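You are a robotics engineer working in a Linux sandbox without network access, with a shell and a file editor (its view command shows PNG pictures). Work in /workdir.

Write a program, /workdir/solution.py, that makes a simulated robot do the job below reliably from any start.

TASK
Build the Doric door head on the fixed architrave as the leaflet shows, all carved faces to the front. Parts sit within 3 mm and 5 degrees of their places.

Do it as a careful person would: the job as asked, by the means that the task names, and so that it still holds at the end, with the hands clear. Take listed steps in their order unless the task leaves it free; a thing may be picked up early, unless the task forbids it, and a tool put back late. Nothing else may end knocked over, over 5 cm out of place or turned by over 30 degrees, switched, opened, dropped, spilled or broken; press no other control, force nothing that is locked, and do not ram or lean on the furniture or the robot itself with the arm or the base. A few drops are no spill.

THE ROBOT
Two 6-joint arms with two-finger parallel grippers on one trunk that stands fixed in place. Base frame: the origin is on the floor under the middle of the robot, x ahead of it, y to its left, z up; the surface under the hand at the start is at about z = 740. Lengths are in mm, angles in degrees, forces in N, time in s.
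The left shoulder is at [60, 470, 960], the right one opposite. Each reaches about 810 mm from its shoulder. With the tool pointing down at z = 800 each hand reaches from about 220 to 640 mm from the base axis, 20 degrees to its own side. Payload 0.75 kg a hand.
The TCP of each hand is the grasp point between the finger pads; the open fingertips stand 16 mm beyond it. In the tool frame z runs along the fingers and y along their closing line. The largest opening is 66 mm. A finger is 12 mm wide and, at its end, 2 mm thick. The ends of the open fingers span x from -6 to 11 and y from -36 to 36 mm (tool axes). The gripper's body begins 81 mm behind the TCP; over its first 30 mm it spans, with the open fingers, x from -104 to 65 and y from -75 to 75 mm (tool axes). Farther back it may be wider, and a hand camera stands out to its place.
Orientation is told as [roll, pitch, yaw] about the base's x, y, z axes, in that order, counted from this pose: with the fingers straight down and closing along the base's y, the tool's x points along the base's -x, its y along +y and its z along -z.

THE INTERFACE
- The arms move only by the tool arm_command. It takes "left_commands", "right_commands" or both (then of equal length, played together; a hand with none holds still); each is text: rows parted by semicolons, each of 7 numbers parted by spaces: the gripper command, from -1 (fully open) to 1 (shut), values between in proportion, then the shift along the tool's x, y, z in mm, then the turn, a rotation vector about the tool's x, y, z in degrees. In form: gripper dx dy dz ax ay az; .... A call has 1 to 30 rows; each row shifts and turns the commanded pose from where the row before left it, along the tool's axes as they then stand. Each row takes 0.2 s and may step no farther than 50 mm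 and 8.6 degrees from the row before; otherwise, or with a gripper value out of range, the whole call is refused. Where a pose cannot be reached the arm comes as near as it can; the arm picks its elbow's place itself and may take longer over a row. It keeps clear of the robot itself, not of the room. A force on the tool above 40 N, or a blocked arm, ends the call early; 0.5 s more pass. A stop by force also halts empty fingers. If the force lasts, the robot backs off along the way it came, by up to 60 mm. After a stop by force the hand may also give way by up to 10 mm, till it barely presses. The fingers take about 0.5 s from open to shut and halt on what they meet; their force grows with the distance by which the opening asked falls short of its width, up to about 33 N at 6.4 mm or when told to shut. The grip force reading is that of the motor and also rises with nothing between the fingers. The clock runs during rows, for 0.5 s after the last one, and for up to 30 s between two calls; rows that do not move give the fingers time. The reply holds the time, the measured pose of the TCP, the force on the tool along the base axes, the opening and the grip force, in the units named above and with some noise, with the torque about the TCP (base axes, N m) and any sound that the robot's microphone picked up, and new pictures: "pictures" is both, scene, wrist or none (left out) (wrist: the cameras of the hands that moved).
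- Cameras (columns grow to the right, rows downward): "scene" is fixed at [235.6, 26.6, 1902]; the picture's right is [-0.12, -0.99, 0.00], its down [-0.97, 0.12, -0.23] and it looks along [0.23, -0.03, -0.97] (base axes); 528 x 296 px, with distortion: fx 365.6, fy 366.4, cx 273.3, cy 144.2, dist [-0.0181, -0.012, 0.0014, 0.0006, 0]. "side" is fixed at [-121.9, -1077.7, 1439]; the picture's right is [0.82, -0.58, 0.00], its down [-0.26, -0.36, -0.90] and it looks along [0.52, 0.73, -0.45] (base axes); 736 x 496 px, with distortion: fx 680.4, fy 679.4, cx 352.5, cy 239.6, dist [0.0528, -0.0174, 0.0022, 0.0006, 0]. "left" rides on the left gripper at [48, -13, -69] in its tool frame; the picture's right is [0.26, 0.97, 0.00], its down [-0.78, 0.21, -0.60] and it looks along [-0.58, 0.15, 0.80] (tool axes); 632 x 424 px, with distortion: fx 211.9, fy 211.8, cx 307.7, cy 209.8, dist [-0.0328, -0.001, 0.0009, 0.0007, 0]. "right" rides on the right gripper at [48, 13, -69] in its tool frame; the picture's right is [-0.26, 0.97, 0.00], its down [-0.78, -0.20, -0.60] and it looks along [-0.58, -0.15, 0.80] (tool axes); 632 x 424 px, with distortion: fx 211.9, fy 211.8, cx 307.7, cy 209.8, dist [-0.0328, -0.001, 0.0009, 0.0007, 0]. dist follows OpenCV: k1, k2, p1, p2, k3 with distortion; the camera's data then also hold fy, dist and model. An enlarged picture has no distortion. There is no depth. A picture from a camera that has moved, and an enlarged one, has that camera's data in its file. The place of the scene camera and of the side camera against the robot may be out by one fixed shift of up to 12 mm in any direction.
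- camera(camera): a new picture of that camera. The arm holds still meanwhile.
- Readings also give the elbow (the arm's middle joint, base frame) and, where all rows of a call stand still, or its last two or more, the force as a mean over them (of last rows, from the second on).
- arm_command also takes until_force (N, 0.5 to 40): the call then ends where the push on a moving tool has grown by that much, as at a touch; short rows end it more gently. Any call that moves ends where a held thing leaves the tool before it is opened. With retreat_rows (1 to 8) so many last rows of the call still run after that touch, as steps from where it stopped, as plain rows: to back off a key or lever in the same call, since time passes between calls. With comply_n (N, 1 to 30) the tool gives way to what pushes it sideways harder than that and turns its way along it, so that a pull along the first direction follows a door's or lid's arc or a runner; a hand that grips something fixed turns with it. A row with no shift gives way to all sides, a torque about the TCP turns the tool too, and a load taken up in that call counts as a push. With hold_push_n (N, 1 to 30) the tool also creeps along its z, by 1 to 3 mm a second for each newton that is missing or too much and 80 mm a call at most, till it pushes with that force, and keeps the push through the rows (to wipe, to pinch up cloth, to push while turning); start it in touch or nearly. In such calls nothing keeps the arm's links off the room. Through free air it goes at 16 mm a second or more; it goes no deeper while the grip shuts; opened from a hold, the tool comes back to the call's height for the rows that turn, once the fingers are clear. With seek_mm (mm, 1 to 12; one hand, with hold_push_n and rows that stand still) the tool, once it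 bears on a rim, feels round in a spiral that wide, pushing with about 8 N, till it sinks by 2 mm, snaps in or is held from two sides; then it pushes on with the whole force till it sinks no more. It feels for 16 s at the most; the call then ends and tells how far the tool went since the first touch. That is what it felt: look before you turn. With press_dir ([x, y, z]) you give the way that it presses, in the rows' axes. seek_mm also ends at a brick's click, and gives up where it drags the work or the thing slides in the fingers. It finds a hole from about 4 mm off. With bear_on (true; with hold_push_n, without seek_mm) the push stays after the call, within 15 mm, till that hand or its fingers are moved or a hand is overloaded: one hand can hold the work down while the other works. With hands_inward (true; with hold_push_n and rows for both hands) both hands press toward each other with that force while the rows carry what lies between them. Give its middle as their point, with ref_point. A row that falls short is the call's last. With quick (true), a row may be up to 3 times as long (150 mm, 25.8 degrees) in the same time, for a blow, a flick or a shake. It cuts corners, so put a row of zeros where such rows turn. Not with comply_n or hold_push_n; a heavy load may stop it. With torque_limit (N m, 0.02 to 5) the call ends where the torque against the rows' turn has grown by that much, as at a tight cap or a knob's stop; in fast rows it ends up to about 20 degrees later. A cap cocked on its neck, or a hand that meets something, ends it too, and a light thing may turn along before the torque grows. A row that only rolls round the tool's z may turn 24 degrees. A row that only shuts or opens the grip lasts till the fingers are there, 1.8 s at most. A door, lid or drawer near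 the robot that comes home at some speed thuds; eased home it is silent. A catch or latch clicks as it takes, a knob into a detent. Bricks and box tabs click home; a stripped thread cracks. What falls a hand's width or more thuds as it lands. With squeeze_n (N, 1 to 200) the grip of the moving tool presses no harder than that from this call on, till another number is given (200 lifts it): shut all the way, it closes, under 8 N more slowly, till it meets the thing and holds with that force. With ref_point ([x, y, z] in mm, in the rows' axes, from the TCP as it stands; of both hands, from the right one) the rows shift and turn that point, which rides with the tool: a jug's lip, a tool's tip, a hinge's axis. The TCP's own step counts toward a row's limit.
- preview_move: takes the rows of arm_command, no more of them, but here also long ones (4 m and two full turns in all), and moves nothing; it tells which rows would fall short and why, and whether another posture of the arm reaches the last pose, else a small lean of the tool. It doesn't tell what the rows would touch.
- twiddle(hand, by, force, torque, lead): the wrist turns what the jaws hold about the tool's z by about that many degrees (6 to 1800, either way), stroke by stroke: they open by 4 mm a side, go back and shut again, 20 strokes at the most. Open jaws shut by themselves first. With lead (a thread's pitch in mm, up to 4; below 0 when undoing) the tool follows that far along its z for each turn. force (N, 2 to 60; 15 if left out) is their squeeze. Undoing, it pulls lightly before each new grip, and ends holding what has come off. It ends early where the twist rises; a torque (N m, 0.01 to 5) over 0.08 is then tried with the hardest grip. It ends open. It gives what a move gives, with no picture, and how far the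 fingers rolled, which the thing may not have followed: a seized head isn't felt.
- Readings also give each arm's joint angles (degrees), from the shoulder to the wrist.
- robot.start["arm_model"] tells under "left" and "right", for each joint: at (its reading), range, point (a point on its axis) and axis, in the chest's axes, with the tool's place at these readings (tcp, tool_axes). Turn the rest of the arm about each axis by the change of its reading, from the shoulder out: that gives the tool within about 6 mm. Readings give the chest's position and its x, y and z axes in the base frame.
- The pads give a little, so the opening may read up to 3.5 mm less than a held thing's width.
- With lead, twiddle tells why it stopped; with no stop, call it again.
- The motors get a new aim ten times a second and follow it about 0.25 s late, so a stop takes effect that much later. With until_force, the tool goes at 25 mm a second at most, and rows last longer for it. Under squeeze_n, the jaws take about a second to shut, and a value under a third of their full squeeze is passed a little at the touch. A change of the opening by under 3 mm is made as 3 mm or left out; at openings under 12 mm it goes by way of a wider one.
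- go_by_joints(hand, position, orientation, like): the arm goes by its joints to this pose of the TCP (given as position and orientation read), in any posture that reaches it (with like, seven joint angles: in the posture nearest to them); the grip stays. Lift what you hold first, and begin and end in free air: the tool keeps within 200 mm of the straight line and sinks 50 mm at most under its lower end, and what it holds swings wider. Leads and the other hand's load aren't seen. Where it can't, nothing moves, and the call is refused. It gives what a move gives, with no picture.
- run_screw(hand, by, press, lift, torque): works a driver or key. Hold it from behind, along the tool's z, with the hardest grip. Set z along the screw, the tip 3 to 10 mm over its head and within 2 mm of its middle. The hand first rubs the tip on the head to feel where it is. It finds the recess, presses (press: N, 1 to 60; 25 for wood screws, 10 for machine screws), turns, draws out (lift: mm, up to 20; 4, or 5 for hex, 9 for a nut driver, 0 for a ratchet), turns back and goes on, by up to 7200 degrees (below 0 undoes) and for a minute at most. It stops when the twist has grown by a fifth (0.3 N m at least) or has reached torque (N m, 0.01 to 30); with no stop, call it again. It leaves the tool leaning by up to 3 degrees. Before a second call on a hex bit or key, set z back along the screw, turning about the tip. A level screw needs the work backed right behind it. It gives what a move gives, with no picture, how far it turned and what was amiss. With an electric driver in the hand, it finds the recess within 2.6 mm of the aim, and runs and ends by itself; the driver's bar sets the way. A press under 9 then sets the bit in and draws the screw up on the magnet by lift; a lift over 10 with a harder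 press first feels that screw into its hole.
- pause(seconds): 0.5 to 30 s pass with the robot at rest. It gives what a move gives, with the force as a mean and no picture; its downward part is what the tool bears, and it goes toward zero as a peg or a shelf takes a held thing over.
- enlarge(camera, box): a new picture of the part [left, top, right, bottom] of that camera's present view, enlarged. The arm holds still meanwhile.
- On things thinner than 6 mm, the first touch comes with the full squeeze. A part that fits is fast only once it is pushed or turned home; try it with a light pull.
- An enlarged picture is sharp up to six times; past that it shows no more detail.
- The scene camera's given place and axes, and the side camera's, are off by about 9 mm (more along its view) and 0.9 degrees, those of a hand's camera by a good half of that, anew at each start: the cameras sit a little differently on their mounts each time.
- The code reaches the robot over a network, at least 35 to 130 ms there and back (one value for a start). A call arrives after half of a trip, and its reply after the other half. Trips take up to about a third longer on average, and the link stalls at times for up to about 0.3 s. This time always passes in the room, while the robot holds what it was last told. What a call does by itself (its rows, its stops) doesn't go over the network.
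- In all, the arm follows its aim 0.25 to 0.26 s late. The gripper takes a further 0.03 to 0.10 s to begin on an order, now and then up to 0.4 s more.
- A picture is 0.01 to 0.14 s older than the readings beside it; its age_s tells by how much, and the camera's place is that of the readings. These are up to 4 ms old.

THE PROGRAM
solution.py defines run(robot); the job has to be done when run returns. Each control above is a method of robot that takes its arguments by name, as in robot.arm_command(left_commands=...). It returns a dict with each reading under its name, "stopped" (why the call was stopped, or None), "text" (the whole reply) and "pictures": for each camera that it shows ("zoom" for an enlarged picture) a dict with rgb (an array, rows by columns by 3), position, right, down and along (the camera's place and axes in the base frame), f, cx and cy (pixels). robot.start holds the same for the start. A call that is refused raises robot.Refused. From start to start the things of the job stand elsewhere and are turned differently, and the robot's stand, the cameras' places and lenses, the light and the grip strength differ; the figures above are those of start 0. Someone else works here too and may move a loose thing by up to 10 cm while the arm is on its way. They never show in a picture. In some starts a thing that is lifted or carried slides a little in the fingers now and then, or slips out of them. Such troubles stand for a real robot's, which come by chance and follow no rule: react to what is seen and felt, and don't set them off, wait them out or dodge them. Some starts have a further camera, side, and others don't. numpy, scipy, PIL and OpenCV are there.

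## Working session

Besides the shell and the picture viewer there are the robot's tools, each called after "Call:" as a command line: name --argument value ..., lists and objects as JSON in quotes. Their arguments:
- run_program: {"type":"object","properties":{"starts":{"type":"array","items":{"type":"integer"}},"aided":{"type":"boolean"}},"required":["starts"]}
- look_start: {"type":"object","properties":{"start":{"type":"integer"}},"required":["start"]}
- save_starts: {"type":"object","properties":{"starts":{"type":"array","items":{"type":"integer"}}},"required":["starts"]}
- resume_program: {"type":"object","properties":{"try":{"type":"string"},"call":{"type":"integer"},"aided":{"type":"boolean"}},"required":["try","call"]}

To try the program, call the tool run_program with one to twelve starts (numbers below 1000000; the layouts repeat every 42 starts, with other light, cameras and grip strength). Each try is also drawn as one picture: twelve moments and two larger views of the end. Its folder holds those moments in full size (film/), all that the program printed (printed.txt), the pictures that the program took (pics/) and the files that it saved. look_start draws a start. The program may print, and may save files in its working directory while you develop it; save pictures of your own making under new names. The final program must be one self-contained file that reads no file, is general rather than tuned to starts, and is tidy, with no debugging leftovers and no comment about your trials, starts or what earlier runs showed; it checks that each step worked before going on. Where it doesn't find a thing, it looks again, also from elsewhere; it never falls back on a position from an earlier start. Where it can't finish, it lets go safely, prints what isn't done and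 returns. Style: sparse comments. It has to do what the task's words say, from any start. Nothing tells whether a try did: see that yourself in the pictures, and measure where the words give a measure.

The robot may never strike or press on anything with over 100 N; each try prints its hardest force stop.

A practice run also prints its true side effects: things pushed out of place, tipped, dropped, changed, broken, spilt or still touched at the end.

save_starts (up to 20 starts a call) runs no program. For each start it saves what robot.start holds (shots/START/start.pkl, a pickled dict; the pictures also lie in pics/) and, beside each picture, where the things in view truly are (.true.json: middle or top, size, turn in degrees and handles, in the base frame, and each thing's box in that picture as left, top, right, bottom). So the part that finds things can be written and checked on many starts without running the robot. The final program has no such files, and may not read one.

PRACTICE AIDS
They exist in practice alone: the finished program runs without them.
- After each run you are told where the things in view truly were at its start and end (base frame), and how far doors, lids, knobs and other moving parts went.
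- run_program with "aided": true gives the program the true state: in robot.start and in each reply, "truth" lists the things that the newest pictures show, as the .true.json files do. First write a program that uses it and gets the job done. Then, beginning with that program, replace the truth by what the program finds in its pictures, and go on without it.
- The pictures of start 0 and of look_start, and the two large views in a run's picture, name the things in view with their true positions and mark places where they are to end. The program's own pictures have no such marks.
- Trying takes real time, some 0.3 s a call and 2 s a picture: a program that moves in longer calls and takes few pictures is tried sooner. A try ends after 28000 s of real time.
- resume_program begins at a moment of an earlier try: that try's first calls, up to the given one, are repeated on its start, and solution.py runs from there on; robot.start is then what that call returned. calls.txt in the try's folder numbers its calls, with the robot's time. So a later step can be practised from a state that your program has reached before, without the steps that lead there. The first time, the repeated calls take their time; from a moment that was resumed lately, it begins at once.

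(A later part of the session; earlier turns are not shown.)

```bash
cd /workdir; ls; wc -l src/*; cat src/handling.py
```

```text
dev
mont.py
ortho.py
pics
runs
shots
solution.py
src
start0
tops
v
      0 src/__pycache__
    196 src/arms.py
    144 src/geometry.py
    335 src/handling.py
      5 src/header.txt
    389 src/job.py
      7 src/notes.py
    158 src/overhead.py
    236 src/planning.py
    215 src/shapes.py
    223 src/vision.py
    291 src/world.py
   2199 total
from world import *


# ---------------------------------------------------------------- moving, picking and placing

def own_spots(arms):
    """The point of a part's underside that each hand steers and checks."""
    return {arm: vec(-160 * arm.side * (len(arms) > 1), 0, 0) for arm in arms}


import os;VAR=float(os.environ.get('VAR',25))
class Hands(World):
    def load_points(self, arm):
        points = hand_points(max(arm.gap, arm.opening))
        if not arm.held:
            return points
        return np.vstack([points, apply(arm.hold, arm.held.shape.P[::len(arm.held.shape.P) // 250])])

    def travel(self, arm, goal, team=()):
        for other in self.both:
            if other is not arm and other not in team and not other.parked:
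                self.park(other)
        self.take_aim(arm)
        obstacles, points, end = self.obstacles([arm, *team]), self.load_points(arm), arm.joints(goal)
        via = np.r_[-40 * arm.side, 5, 90, 0, 70, (arm.q[5] + end[5]) / 2]
        for margin, stations in ((1, [arm.q, end]), (0.7, [arm.q, end]), (0.7, [arm.q, via, end]), (0.35, [arm.q, end]), (0.35, [arm.q, via, end])):
            legs = [route(arm, a, b, obstacles, points, margin) for a, b in zip(stations, stations[1:])]
            if all(legs):
                arm.parked = False
                return self.follow({arm: sum(legs, [])}, 2)
        raise Setback('there is no way for the %s hand' % arm.name)

    def park(self, arm):
        self.travel(arm, arm.tool(vec(-90 * arm.side, -20, 135, 0, 65, 0)), team=self.both)
        arm.parked = True

    def rise(self, arms, by):
        n = int(by / 10) + 1
        self.follow({arm: [arm.joints(lifted(arm, arm.tool(), by * (i + 1) / n)) for i in range(n)] for arm in arms}, 2)

    def withdraw(self, arm):
        arm.bias = np.zeros(6)
        self.grip({arm: max(arm.opening, arm.gap + 8)})
        self.rise([arm], 60)

    def calibrate(self, arm):
        """Looks at the architrave from the postures that are still the least certain."""
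        marks = apply(self.frame.T, self.frame.shape.P[::100])
        lens = Picture(self.robot.start['pictures'][arm.name])
        views = []
        for (x, y), (lean, tilt), roll in product(((440, 230), (520, 150), (400, 80), (470, 330)),
                                                  ((0, 5), (0, 40), (-45, 35), (45, 35)), range(0, 360, 40)):
            heading = np.arctan2(y * arm.side - arm.chain.shoulder[1], x - arm.chain.shoulder[0]) / RAD
            T = pose(rz(heading + lean) @ ry(-tilt) @ rz(roll - lean) @ DOWN, (x, y * arm.side, 915))
            q, Q = arm.joints(T), apply(inv(T @ arm.lens), marks)
            in_view = (lens.inside(lens.project(Q), 40) & (Q[:, 2] > 50)).mean()
            if arm.chain.allows(q, -12) and apply(T, PALM)[:, 2].min() > 880 and in_view > 0.45:
                views.append(q)
        good = 0
        for _ in range(12):
            doubts = [np.linalg.slogdet(arm.expect(q)[1])[1] for q in views]
            q = views.pop(int(np.argmax(doubts) if good else np.argmin([norm(v[3:] - (0, 70, 0)) for v in views])))
            self.travel(arm, arm.tool(q))
            good += self.look(arm)
            if good == 6:
                arm.calibrated = True
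                note('calib', arm.x[:18])  #D
                return
        raise Setback('the %s hand cannot find its bearings' % arm.name)

    def views(self, arm, spot, slant):
        """Tool poses from which the hand's camera sees a spot over the fingers, those first that dip by about the slant."""
        obstacles, views = self.obstacles([arm]), []
        for heading, dip, distance in product(range(-100, 101, 20), (5, 15, 25, 35, 50, 70), (170, 230)):
            R = rz(heading) @ ry(dip - 78) @ DOWN
            T = pose(R, spot - distance * (rz(heading) @ ry(dip))[:, 0] - R @ arm.lens[:3, 3])
            P = apply(T, hand_points(arm.OPEN))
            if arm.chain.allows(arm.joints(T), -8) and min(obstacles.clearance(P), P[:, 2].min() - TABLE_Z) > 25:
                hidden = cast(self.bodies, apply(T, arm.lens[:3, 3]), (rz(heading) @ ry(dip)).T[:1])[0][0] < distance - 45
                views.append((abs(heading) / 2 + abs(dip - slant) + distance / 6 + 200 * hidden, T))
        return [T for _, T in sorted(views, key=lambda v: v[0])]

    def watch(self, arm, spot, rank=0):
        views = self.views(arm, spot, 0)
        if not views:
            raise Setback('the %s hand has no view' % arm.name)
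        self.travel(arm, views[7 * rank % len(views)])

    def lose(self, body, why):
        self.remove(body)
        raise Setback(why % body.kind)

    def overlap(self, body, tool):
        """How far the fingers reach below the top of a body."""
        near = apply(body.T, body.shape.P[::7])
        near = near[norm(near - tool[:3, 3]) < 70]
        return near[:, 2].max(initial=TABLE_Z) - apply(tool, FINGER)[:, 2].min()

    def pick(self, body, grasps, chosen):
        """Takes a part by a grasp for each hand; False if a close look shows it turned otherwise than planned for."""
        arms, goals, planned = list(chosen), {}, body.T
        note('PICK', body.kind, body.middle, [(a.name[0], g, grasps.width[g], apply(grasps.T[g], PAD), (body.T @ grasps.taking[g])[:3, 2]) for a, g in chosen.items()])  #D
        flat = np.abs(body.T[2, :3]).max() > 0.999 and not body.perched
        for arm, g in chosen.items():
            goal = body.T @ grasps.taking[g]
            arm.opening = grasps.opening[g]
            self.travel(arm, lifted(arm, goal, max(self.overlap(body, goal) + 20, 40)), team=list(goals))
            self.look(arm, skip=body)
            if self.inspect(body, spread((4, 4, 0.5), (0.4, 0.4, 4)) if flat else spread(4, 6)).score < 0.27:
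                self.lose(body, 'the %s is not where it was')
            if apart(planned, body.T)[1] > 12:
                return False
            goals[arm] = body.T @ grasps.taking[g]
        play = min(grasps.opening[g] - grasps.width[g] for g in chosen.values()) / 2
        slack = (2, min(0.35 * play, 1.5), 1.8)
        if play < 4.5:
            above = {arm: raised(T, self.overlap(body, T) + 5) for arm, T in goals.items()}
            self.glide(above)
            self.settle(above, (3, slack[1], 3), 1.0)
        self.glide(goals, 8)
        if self.settle(goals, slack, 1.2, tries=3) > 3:
            raise Setback('the hand does not get to the %s' % body.kind)
        tools = {arm: arm.tool() for arm in arms}
        self.grip({arm: 0 for arm in arms})
        note('  gaps', [a.gap for a in arms])  #D
        if any(not -5 < arm.gap - grasps.width[g] < 4 for arm, g in chosen.items()):
            self.grip({arm: grasps.opening[g] for arm, g in chosen.items()})
            raise Setback('the %s was missed' % body.kind)
        for arm, g in chosen.items():
            miss = inv(tools[arm]) @ goals[arm]
            arm.held, arm.release = body, grasps.opening[g]
            arm.hold = pose(ry(rotvec(miss[:3, :3])[1]), miss[:3, 3] * (1, 0, 1)) @ inv(grasps.T[g])
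        body.seat = None
        return True

    def lift_clear(self, arms):
        body, obstacles = arms[0].held, self.obstacles(arms)
        P = apply(body.T, body.shape.P[::9])
        by = next((h for h in range(30, 90, 10) if obstacles.clearance(P + (h - 8) * UP) > 4), 90)
        self.rise(arms, by + 15 * (body.kind in BOARDS))

    def check_hold(self, arm, focus=None):
        """Looks, and measures anew how the part sits in the fingers; False if that stays in doubt."""
        self.look(arm, focus)
        body, R = arm.held, np.kron(np.eye(2), arm.tool()[:3, :3])
        held, pad = body.T, apply(arm.tool(), PAD)
        lever = np.eye(6)
        lever[:3, 3:] = np.cross(np.eye(3), body.middle - pad).T * RAD
        cov = lever @ R @ spread((2.5, 0.6, 2.5), (1.5, 4, 1.5)) @ R.T @ lever.T
        # the few edges of a dentil are easily mistaken for one another, so it is kept near to how it was taken
        if body.kind == 'dentil':
            held = body.T = arm.tool() @ arm.taken
        fit = self.inspect(body, cov / (VAR if body.kind == 'dentil' else 1))
        if fit.score < 0.42:
            near, body.T = body.T, held
            down = unit(-arm.tool()[2, :3] * (1, 0, 1))
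            slides = [nudge(held, R @ np.r_[ry(90) @ down * across + down * along, 0, turn, 0], pad) for along, across, turn in
                      product(range(-5, min(int(body.shape.hi[2] / 2), 30) + 1, 5), range(-10, 11, 5), range(-36, 37, 9))]
            slid = self.inspect(body, cov, self.likeliest(body, slides, 3 * cov))
            if slid.score < max(fit.score, 0.3) or slid.support < 1.4 * max(fit.support, 5):
                body.T = near
                if fit.score < 0.23:
                    return False
        arm.hold = inv(arm.tool()) @ body.T
        # a dentil shows too little of itself to be steered after a long slide
        mm, deg = apart(held, body.T)
        return body.kind != 'dentil' or (mm < 6 and deg < 10)

    def check_holds(self, arms, focus=None):
        for arm in arms:
            if not self.check_hold(arm, focus and focus[arm]):
                raise Setback('the %s does not sit well in the hand' % arm.held.kind)
        along = (inv(arms[0].tool() @ arms[0].hold) @ arms[-1].tool() @ arms[-1].hold)[0, 3] / 2
        for arm, shift in zip(arms, (along, -along)):
            arm.hold = arm.hold @ at(shift)

    def draw_in(self, arm):
        """Brings a small part low over the table to the near side of the work."""
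        far = arm.held.middle[0] - self.frame.middle[0] + 70
        if far > 30 and arm.held.kind not in BOARDS and arm.held.middle[2] < TABLE_Z + 100:
            for aside in (0, 50, 100):
                end = arm.joints(at(-far, aside * arm.side) @ arm.tool())
                path = arm.chain.allows(end) and route(arm, arm.q, end, self.obstacles([arm]), self.load_points(arm), 1, BOWS[:3])
                if path:
                    return self.follow({arm: path})

    def carry(self, arms, T):
        if len(arms) == 1:
            self.draw_in(arms[0])
            return self.travel(arms[0], lifted(arms[0], T @ inv(arms[0].hold), 4))
        paths = shared_route(arms, raised(T, 4), self.obstacles(arms))
        if not paths:
            raise Setback('there is no way for the %s' % arms[0].held.kind)
        self.follow(paths, 2)

    def let_go(self, arms):
        body = arms[0].held
        for arm in arms:
            arm.held, arm.bias, arm.heading = None, np.zeros(6), np.zeros(6)
        self.send({arm: [arm.q + arm.sag(arm.q)] for arm in arms}, 0)
        self.grip({arm: arm.release for arm in arms})
        self.rise(arms, max(max(self.overlap(body, arm.tool()) for arm in arms), 0) + 14)

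    def put_down(self, arms, T):
        body = arms[0].held
        note('PUT', body.kind, T[:3, 3], rotvec(T[:3, :3]))  #D
        self.carry(arms, raised(T, 22))
        for arm in arms:
            self.check_hold(arm)
        tips = min(apply(T @ inv(arm.hold), hand_points(arm.gap))[:, 2].min() for arm in arms)
        for height, step in ((6, 12), (-3, 3)):
            self.glide({arm: raised(T, height + max(TABLE_Z + 2 - tips, 0)) @ inv(arm.hold) for arm in arms}, step)
        self.leave(arms, T[:3, :3])

    def leave(self, arms, R):
        body = arms[0].held
        T = laid(body.shape, R, np.r_[body.middle[:2], TABLE_Z])
        self.let_go(arms)
        body.T = T
        self.look(arms[0], skip=body)
        if self.inspect(body, spread((4, 4, 0.5), (0.4, 0.4, 4))).score < 0.27:
            self.lose(body, 'the %s did not stay where it was put')

    def insert(self, arms, index):
        """Lowers the held part into its seat as far as the fingers have room, and lets go."""
        body = arms[0].held
        entry = ENTRY[body.kind]
        spots = own_spots(arms)

        def goals(height):
            return {arm: self.seat_pose(body.kind, index) @ at(0, AIM_Y.get(body.kind, 0), height) @ inv(arm.hold) for arm in arms}

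        def points():
            return {arm: apply(arm.hold, spots[arm]) for arm in arms}

        def errors():
            return {arm: offset(T, arm.tool(), apply(arm.tool(), points()[arm])) for arm, T in goals(0).items()}

        def measure():
            over = raised(self.seat_pose(body.kind, index), entry - 12)
            feet = {arm: body.shape.P[(body.shape.P[:, 2] < 23) & (np.abs(body.shape.P[:, 0] - spots[arm][0]) < 70)] for arm in arms}
            self.check_holds(arms, {arm: np.vstack([apply(arm.tool() @ arm.hold, P), apply(over, P)]) for arm, P in feet.items()})

        def feel():
            """Presses lightly and steers while the part bears on the rim."""
            for push in (None, 1, 1, 1.5, 1.5, 1.5, 0):
                paths = {}
                for arm, e in errors().items():
                    note('   feel', arm.name[0], e + (0, 0, entry, 0, 0, 0))  #D
                    if -e[2] > entry - 2.5:
                        e[:3] = *(e[:2] * (1 if push is None else 1.5)), e[2] + entry - 4 if push is None else -push
                        change = arm.correction(e, apply(arm.tool(), points()[arm]), np.diag(1 / vec(0.2, 0.2, 0.6, 0.5, 0.5, 0.5)))
                        paths[arm] = [arm.q + change / 2, arm.q + change]
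                if not paths or push == 0:
                    return not paths
                self.follow(paths)

        def rub(radius):
            ring = [at(*(rz(45 * k)[:2, 0] * radius * min(k, 16 - k, 3) / 3), -1) for k in range(1, 17)]
            self.follow({arm: [arm.joints(D @ arm.tool()) for D in ring] for arm in arms}, learn=0)
            note('   rub', [e + (0, 0, entry, 0, 0, 0) for e in errors().values()])  #D
            return all(-e[2] < entry - 2.5 for e in errors().values())

        def is_in():
            measure()
            note('   in', [e + (0, 0, entry, 0, 0, 0) for e in errors().values()])  #D
            reach = 33 * RAD * (body.kind == 'panel')
            return all(norm(e[:2]) < 4 and reach * abs(e[3]) - e[2] < entry - 1 and norm(e[3:]) < 5 for e in errors().values())

        def lowest():
            seat, obstacles = self.seat_pose(body.kind, index), self.obstacles(arms)
            for stop in STOPS.get(body.kind, (0,)):
                low, least = body.moved(raised(seat, stop or 3)), 1.1 if body.kind == 'panel' else -0.5
                if all(np.isfinite(held_as(arm).costs(arm, low, obstacles, entry + 5 - stop, least)[0]) for arm in arms):
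                    return stop
            raise Setback('the %s cannot be seated as it is held' % body.kind)

        def lower(stop):
            """False if the part goes astray on the way, or nothing bears it where its seat should."""
            if entry - stop > 30:
                self.glide(goals(entry - 12), 4, learn=0)
                if not is_in():
                    return False
            for extra in (3, 6, 10, 14):
                self.glide(goals(stop - extra + 3 * (stop > 0)), 5, learn=0)
                note('   down', list(errors().values()))  #D
                if all(-e[2] < stop + (3 if stop else 1.2) for e in errors().values()):
                    break
                if extra > 3:
                    rub(1.5)
            # a triglyph hides a panel that is far down
            return (body.kind == 'panel' or is_in()) and all(e[2] < 4.5 for e in errors().values())

        measure()
        for attempt in range(5):
            stop = lowest()
            note('INSERT', body.kind, index, stop)  #D
            self.glide(goals(entry + 5), 6)
            free = np.isfinite(self.settle(goals(entry + 5), (1, 1, 3), 1.0, np.eye(3), points(), 2))
            measure()
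            free = free and np.isfinite(self.settle(goals(entry + 4), (0.5, 0.5, 2.5), 0.7, np.eye(3), points(), 3))
            if free and (feel() or rub(2 + 0.5 * attempt)) and is_in() and lower(stop):
                break
            for arm in arms:
                arm.bias = np.zeros(6)
            self.rise(arms, max(entry + 7 + e[2] for e in errors().values()) if free else 12)
            measure()
        else:
            raise Setback('the %s does not go in' % body.kind)
        self.let_go(arms)
        misses = []
        for arm in arms:
            self.look(arm, skip=body)
            misses.append(self.miss(body, index, spots[arm]))
        if max(misses) > 1:
            self.confirm(body, index, arms)
        body.seat = index

    def confirm(self, body, index, arms):
        """Looks from the front whether a part sits in its seat; if it doesn't, it counts as loose."""
        body.seat = None
        for rank in range(2):
            misses = []
            for arm, spot in own_spots(arms).items():
                target = apply(self.seat_pose(body.kind, index), spot + body.shape.middle)
                self.watch(arm, target, rank)
                self.look(arm, target + lattice((0,), (-60, 60), (-50, 70)), body)
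                misses.append(self.miss(body, index, spot))
            if max(misses) < 1 + 0.12 * self.reseated[body.kind, index]:
                body.seat = index
                return
        if np.isinf(min(misses)):
            self.lose(body, 'the %s is not seen in its seat')
        self.reseated[body.kind, index] = min(self.reseated[body.kind, index] + 1, 2)
        raise Setback('the %s is not seated' % body.kind)wc: src/__pycache__: Is a directory
```

```bash
cd /workdir; cat src/job.py
```

```text
from handling import *
from scipy.optimize import linear_sum_assignment


# ---------------------------------------------------------------- the job

class Job(Hands):
    REGRASP, PATIENCE = 7.0, 24

    def costs_at(self, body, T, obstacles, lift=40, grasps=None, taking=False):
        return np.array([(grasps or GRASPS[body.kind]).costs(arm, body.moved(T), obstacles, lift, taking=taking) for arm in self.both])

    def start_costs(self, body):
        return self.costs_at(body, body.T, self.obstacles(self.both, body), taking=True)

    def seat_costs(self, body, index):
        seat, obstacles = self.seat_pose(body.kind, index), self.obstacles(self.both, body)
        costs = [self.costs_at(body, raised(seat, stop), obstacles, ENTRY[body.kind] + 12 - stop) + stop / (25 if stop > 6 else 3)
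                 for stop in STOPS.get(body.kind, (0,))]
        return np.min(costs, 0) + GRASPS[body.kind].blindness(body.shape)

    def stands(self, body, rests, obstacles):
        """Poses in which a part could be put down on a free spot of the table."""
        grid, spots = lattice(range(275, 451, 25), range(-325, 326, 25), [TABLE_Z]), []
        room = obstacles.clearance(grid[:, None], 85) - np.abs(grid[:, 1]) / 20
        for i in np.argsort(-room):
            if room[i] > 25 and all(norm(grid[i] - spot) > 110 for spot in spots):
                spots.append(grid[i])
        for R, spot, yaw in product(rests, spots, range(0, 360, 30)):
            T = laid(body.shape, rz(yaw) @ R, spot)
            if obstacles.clearance(apply(T, body.shape.P[::40])) > 22:
                yield T

    def stages(self, body, obstacles):
        """Free places for a board in front of the work and in line with it."""
        for x, y in product(range(255, 440, 15), range(-90, 91, 45)):
            T = laid(body.shape, self.frame.T[:3, :3], vec(x, self.frame.T[1, 3] + y, TABLE_Z))
            if obstacles.clearance(apply(T, body.shape.P[::20])) > 10:
                yield T

    def detour(self, body, start, finish):
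        """The cheapest first grasp and stand from which the part can be seated after one or two regrasps."""
        obstacles = self.obstacles(self.both, body)
        poses, costs = [], []
        for rests in (RESTS[:1], RESTS[1:]):
            more = list(self.stands(body, rests, obstacles))
            poses, costs = poses + more, costs + [self.costs_at(body, T, obstacles) for T in more]
            table, onward = np.array(costs), finish
            for _ in range(2):
                by_stand = table + (table + onward).min((1, 2), keepdims=True) + self.REGRASP
                onward = by_stand.min(0)
                if np.isfinite((start + onward).min()):
                    side, g = np.unravel_index((start + onward).argmin(), start.shape)
                    return (start + onward).min(), side, g, poses[by_stand[:, side, g].argmin()]
        return np.inf, None, None, None

    def advance(self, kind):
        """Seats one more part of a kind, or brings it nearer to that."""
        loose = [b for b in self.loose(kind) if b.perched] or self.loose(kind)
        seats = self.free_seats(kind)
        starts, ends = [self.start_costs(b) for b in loose], [self.seat_costs(loose[0], i) for i in seats]
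        direct = np.array([[(start + end).min() for end in ends] for start in starts])
        staged = np.add.outer(*([min(c.min(), 50) for c in costs] for costs in (starts, ends))) + self.REGRASP + 5
        best = np.minimum(direct, staged)
        i, j = min(zip(*linear_sum_assignment(best)), key=lambda p: best[p] - ends[p[1]].min())
        body, stand = loose[i], None
        side, g = np.unravel_index((starts[i] + ends[j]).argmin(), ends[j].shape)
        if direct[i, j] > staged[i, j] - 3:
            cost, *choice = self.detour(body, starts[i], ends[j])
            if cost < direct[i, j]:
                side, g, stand = choice
            elif np.isinf(direct[i, j]):
                if self.clear_round([body], 80) or self.shove(body):
                    return
                raise Setback('no grasp is found for a %s' % kind)
        note('PLAN', kind, seats[j], direct[i, j], staged[i, j], starts[i][side, g], ends[j][side, g], stand is not None)  #D
        self.move(body, GRASPS[kind], {self.both[side]: g}, stand, seats[j])

    def move_off(self, body, wanted, gap=0):
        """Puts a small part down elsewhere, `gap` mm clear of the wanted places; False if it can't be."""
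        obstacles, start = self.obstacles(self.both, body).plus(wanted), self.start_costs(body)
        if np.isinf(start.min()):
            return False
        plans = [(start + self.costs_at(body, T, obstacles) + sum(apart(T, body.T)) / 50 + 2 * (T[0, 3] < 330), T)
                 for T in self.stands(body, [body.lie], obstacles) if Obstacles(wanted).clearance(T[None, :3, 3], 200) > gap + 30]
        costs, stand = min(plans, key=lambda p: p[0].min(), default=(start + np.inf, None))
        if np.isinf(costs.min()):
            return False
        side, g = np.unravel_index(costs.argmin(), costs.shape)
        self.move(body, GRASPS[body.kind], {self.both[side]: g}, stand)
        return True

    def clear_round(self, wanted, gap):
        """Moves off the nearest of the small parts that lie within `gap` mm of the wanted places; False if there is none."""
        room = Obstacles(wanted)
        gaps = {b: room.clearance(apply(b.T, b.shape.corners), 200) for b in self.loose(*SMALL) if b not in wanted}
        return any(gaps[b] < gap and self.move_off(b, wanted, gap) for b in sorted(gaps, key=gaps.get))

    def shove(self, body):
        """Pushes a part that can't be grasped to a freer place; False if it can't be."""
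        obstacles, P, plans = self.obstacles(self.both, body), apply(body.T, body.shape.P[::9]), []
        for heading in range(0, 360, 20):
            way, poses = rz(heading)[:, 1], shoves(body, heading)
            costs = self.costs_at(body, body.T, obstacles, 40, poses)
            for by in range(20, 180, 20):
                T, room = at(*way * by) @ body.T, obstacles.clearance(P + way * by, 60)
                costs = np.maximum(costs, self.costs_at(body, T, obstacles, 40, poses))
                if np.isinf(costs.min()) or room < min(obstacles.clearance(P) - 2, 3):
                    break
                if by % 40 == 0:
                    then = min(self.costs_at(body, T, obstacles, taking=True).min(), 15) - room / 15
                    side, g = np.unravel_index(costs.argmin(), costs.shape)
                    cost = costs.min() + then + by / 50 + abs(T[0, 3] - 400) / 50
                    plans.append((cost, self.both[side], body.T @ poses.T[g], way * (by + 10)))
        if not plans:
            return False
        cost, arm, start, shift = min(plans, key=lambda p: p[0])
        note('SHOVE', body.kind, body.middle, cost, arm.name, start[:3, 3], start[:3, 2], shift)  #D
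        arm.opening = 0
        self.travel(arm, lifted(arm, start, self.overlap(body, start) + 25))
        self.look(arm, skip=body)
        self.glide({arm: start}, 8)
        if self.settle({arm: start}, (3, 3, 2), 2) < 3:
            self.glide({arm: at(*shift) @ start}, 6, learn=0)
        self.take_stock()
        return True

    def make_room(self):
        """Moves a part off that would be hard to take beside the grown work; False if there is none."""
        standing = [b for b in self.bodies if b not in self.loose(*COUNTS)]
        for kinds in (('triglyph', 'panel'), ('band', 'dentil')):
            built = [Body(k, self.seat_pose(k, i, True)) for k in kinds for i in range(COUNTS[k])]
            for body in self.loose(kinds[1]):
                now, later = (self.costs_at(body, body.T, Obstacles(standing + more), taking=True).min() for more in ([], built))
                if later > max(4, now + 1.5):
                    hindered = self.start_costs(body).min() > min(later - 1, now + 3)
                    if hindered and self.clear_round([body], 80) or self.move_off(body, built):
                        return True
        return False

    def drag(self, body, cost):
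        """Draws a board along the table by its end to where it costs less to take; False if it can't be."""
        ends, obstacles = BOARDS[body.kind], self.obstacles(self.both, body)
        start, plans = self.costs_at(body, body.T, obstacles, 40, ends), []
        for way in (-1, 1):
            for by in range(20, 260, 20):
                T = body.T @ at(way * by)
                if obstacles.clearance(apply(T, body.shape.P[::5])) < min(obstacles.clearance(apply(body.T, body.shape.P[::5])) - 2, 6):
                    break
                then = self.costs_at(body, T, obstacles).min()
                if then < cost - 2 and by > 50:
                    plans.append((start + self.costs_at(body, T, obstacles, 40, ends) + 2 * then + by / 100, way * by))
        costs, by = min(plans, key=lambda p: p[0].min(), default=(start + np.inf, 0))
        if np.isinf(costs.min()):
            return False
        side, g = np.unravel_index(costs.argmin(), costs.shape)
        arm, R = self.both[side], body.T[:3, :3]
        note('DRAG', body.kind, by)  #D
        if self.pick(body, ends, {arm: g}):
            self.glide({arm: at(*(R[:, 0] * by + 2 * UP)) @ arm.tool()}, 8, learn=0)
            self.leave([arm], R)
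        return True

    def advance_board(self, kind):
        """Seats a board with both hands, or lays it down with one where both can take it."""
        body, ends = self.parts(kind)[0], BOARDS[kind]
        obstacles, seat = self.obstacles(self.both, body), self.seat_pose(kind)
        finish = self.costs_at(body, seat, obstacles, ENTRY[kind] + 16, ends)
        costs = finish + self.costs_at(body, body.T, obstacles, 40, ends)
        note('PLAN', kind, costs.min(1), finish.min(1))  #D
        if (costs.min(1) < finish.min(1) + 8).all():
            return self.move(body, ends, dict(zip(self.both, costs.argmin(1))), seat=0)
        start, plans = self.costs_at(body, body.T, obstacles), []
        lane = [body, body.moved(body.T @ at(-220 * np.sign(body.T[0, 0])))]
        if start.min() > 5 and (self.drag(body, start.min()) or self.clear_round(lane, 12)):
            return
        for T in self.stages(body, obstacles):
            one = start + self.costs_at(body, T, obstacles)
            two = (finish + self.costs_at(body, T, obstacles, 40, ends)).min(1).sum()
            tight = 30 / obstacles.clearance(apply(T, body.shape.P[::20])) + abs(T[1, 3] - seat[1, 3]) / 100
            plans.append((one.min() + two + tight, *np.unravel_index(one.argmin(), one.shape), T))
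        cost, side, g, stand = min(plans, key=lambda p: p[0], default=(np.inf, 0, 0, 0))
        if np.isfinite(cost):
            self.move(body, GRASPS[kind], {self.both[side]: g}, stand)
        elif not self.clear_round([body, body.moved(at(270 - seat[0, 3], 0, TABLE_Z - seat[2, 3]) @ seat)], 25):
            raise Setback('no grasp is found for the %s' % kind)

    def move(self, body, grasps, chosen, stand=None, seat=None):
        arms = list(chosen)
        try:
            if not self.pick(body, grasps, chosen):
                return
            self.lift_clear(arms)
            self.check_holds(arms)
            if stand is not None:
                return self.put_down(arms, stand)
            self.carry(arms, raised(self.seat_pose(body.kind, seat), ENTRY[body.kind] + 13))
            self.insert(arms, seat)
        except Setback:
            for g in chosen.values():
                grasps.distrust(g)
            raise

    def set_aside(self, arms):
        """Puts what the hands hold down on a free spot."""
        body = arms[0].held
        self.lift_clear(arms)
        for arm in arms:
            self.check_hold(arm)
        obstacles, grasps = self.obstacles(arms), [held_as(arm) for arm in arms]
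        stands = list(self.stands(body, [body.lie], obstacles))
        if body.kind in BOARDS:
            stands += list(self.stages(body, obstacles))
        for drop in (0, 8, 20):
            costs = [sum(g.costs(arm, body.moved(raised(T, drop)), obstacles, 30, 0)[0] for arm, g in zip(arms, grasps))
                     + apart(T, body.T)[1] / 30 + apart(T, body.T)[0] / 200 for T in stands]
            if np.isfinite(costs).any():
                return self.put_down(arms, stands[np.argmin(costs)])
        raise Setback('there is no place for the %s' % body.kind)

    def clear_hands(self):
        for arm in self.both:
            if arm.held and arm.gap < 12:
                body, arm.held = arm.held, None
                if not any(other.held for other in self.both):
                    self.remove(body)
                self.withdraw(arm)
        holders = [arm for arm in self.both if arm.held]
        if holders:
            self.set_aside(holders)
        for arm in self.both:
            if not arm.parked:
                self.withdraw(arm)
        for arm in self.both:
            if not arm.parked:
                self.park(arm)

    def take_stock(self):
        self.clear_hands()
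        self.survey()

    def audit(self, kind):
        """Looks over the seated parts of a kind from the front before they are covered."""
        for arm in self.both:
            parts = [b for b in self.parts(kind) if arm.side * (b.middle[1] - self.frame.T[1, 3] - 5) > 0]
            middles = np.array([b.middle for b in parts])
            self.watch(arm, middles.mean(0))
            self.look(arm, np.vstack([middles + (0, s * 50, s * 50) for s in (-1, 1)]))
            for b in [b for b in parts if self.miss(b, b.seat) > 1 + 0.12 * self.reseated[kind, b.seat]]:
                self.confirm(b, b.seat, [arm])
        self.audited.add(kind)

    def look_over(self, spot, rank=0, skip=None):
        """Looks down at a spot with the nearer hand or else the other; False if neither has a view."""
        for arm in sorted(self.both, key=lambda arm: -arm.side * spot[1]):
            views = self.views(arm, spot, 50)
            if views:
                arm.opening = arm.OPEN
                self.travel(arm, views[7 * rank % len(views)])
                self.look(arm, skip=skip)
                return True
        return False

    def check_seat(self, body, index):
        nearer = self.both[int(body.middle[1] < self.frame.T[1, 3])]
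        self.confirm(body, index, self.both if body.kind in BOARDS else [nearer])

    def adopt(self, body):
        """Takes note of a stray part, which may have fallen into a seat."""
        self.add(body)
        for index in self.free_seats(body.kind):
            mm, deg = apart(body.T, self.seat_pose(body.kind, index))
            if mm < 6 and deg < 10:
                self.check_seat(body, index)

    def examine(self, body):
        """Takes a close look at a part that has come to lie somewhere new, for it may lean or lie on something."""
        body.doubtful, flat = False, body.T
        if body.seat is not None:
            return self.check_seat(body, body.seat)
        line = np.linspace(body.middle, self.eye, 100)[:25]
        near = Obstacles([b for b in self.bodies if b is not body]).clearance(line[:, None]) < 20
        spot = line[np.flatnonzero(near).max(initial=0)]
        for rank in range(3):
            body.T = flat
            if not self.look_over(spot, rank, body):
                return
            fit = self.inspect(body, LYING)
            if fit.score > 0.4 and fit.support > 10:
                return
            if body.kind in BOARDS:
                leans = [laid(body.shape, flat[:3, :3] @ ry(a) @ rx(b), np.r_[body.middle[:2], TABLE_Z])
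                         for a, b in product(range(-24, 25, 2), range(-40, 41, 10))]
                return self.inspect(body, spread(4, 3), self.likeliest(body, leans, spread(6, 5)))
            self.bodies.remove(body)
            found = self.locate(body.kind)
            if found:
                return self.adopt(found)
            self.bodies.append(body)
            if fit.score > 0.3 and fit.support > 10:
                return
        self.bodies.remove(body)

    def search(self, kind):
        """Looks for a missing part with the hands' cameras: along the work first, then over the table."""
        top = max(apply(b.T, b.shape.corners)[:, 2].max() for b in self.bodies if b is self.frame or b.seat is not None)
        spots = [apply(self.frame.T, vec(x, y, z)) for y, z in ((0, top - TABLE_Z), (-50, 20)) for x in (-120, 120)]
        spots += [vec(x, y, TABLE_Z) for x, y in ((280, -150), (280, 150), *product((420, 680), (-380, 380)))]
        self.searches += 1
        for spot in spots if kind not in BOARDS else ():
            body = self.look_over(spot, self.searches - 1) and self.locate(kind)
            if body:
                self.searches = 0
                return self.adopt(body)
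        raise Setback('a %s is missing' % kind)

    def undone(self):
        return {kind: n - sum(b.seat is not None for b in self.parts(kind)) for kind, n in COUNTS.items()}

    def step(self):
        """Does the next thing that is to be done."""
        kind = next(k for k, n in self.undone().items() if n)
        for body in self.bodies:
            if body.doubtful:
                return self.examine(body)
        for body in self.parts('panel'):
            if body.seat is not None and {body.seat, body.seat + 1} & set(self.free_seats('triglyph')):
                body.seat = None
        covered = dict(band='panel', corona='dentil').get(kind)
        if covered and covered not in self.audited:
            return self.audit(covered)
        if not self.all_in_place():
            raise Setback('a part has been moved')
        for other, count in COUNTS.items():
            needed = other == kind and not self.loose(kind)
            if len(self.parts(other)) < count and (needed or not self.searches):
                return self.search(other)
        for body in self.loose(*SMALL):
            if body.perched and body.kind != kind and (self.move_off(body, []) or self.shove(body)):
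                return
        if kind in BOARDS:
            self.advance_board(kind)
        elif kind == 'dentil' or not self.make_room():
            self.advance(kind)

    def prepare(self):
        for arm in self.both:
            self.park(arm)
        if not self.frame:
            self.first_survey()
        for arm in self.both:
            if not arm.calibrated:
                self.calibrate(arm)

    def work(self):
        """Goes on until all is seated, or until many steps in a row have seated nothing."""
        fewest, idle, trouble = sum(COUNTS.values()), 0, False
        while fewest and idle < self.PATIENCE:
            try:
                if not all(arm.calibrated for arm in self.both):
                    self.prepare()
                elif trouble:
                    self.take_stock()
                trouble = False
                keep('state', self)  #D
                self.step()
            except (Setback, ValueError, self.robot.Refused) as setback:
                keep('setback', setback)  #D
                print('Setback:', setback)
                trouble = True
            left = sum(self.undone().values())
            fewest, idle = min(left, fewest), idle + 1 if left >= fewest else 0

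    def finish(self):
        """Takes the hands clear and tells what is left to do."""
        for _ in range(3):
            try:
                self.clear_hands()
                break
            except (Setback, ValueError, self.robot.Refused) as setback:
                print('Setback:', setback)
        left = ', '.join('%d x %s' % (n, kind) for kind, n in self.undone().items() if n)
        print('Not seated: ' + left if left else 'The door head is built.')


def run(robot):
    job = Job(robot)
    job.work()
    job.finish()
```

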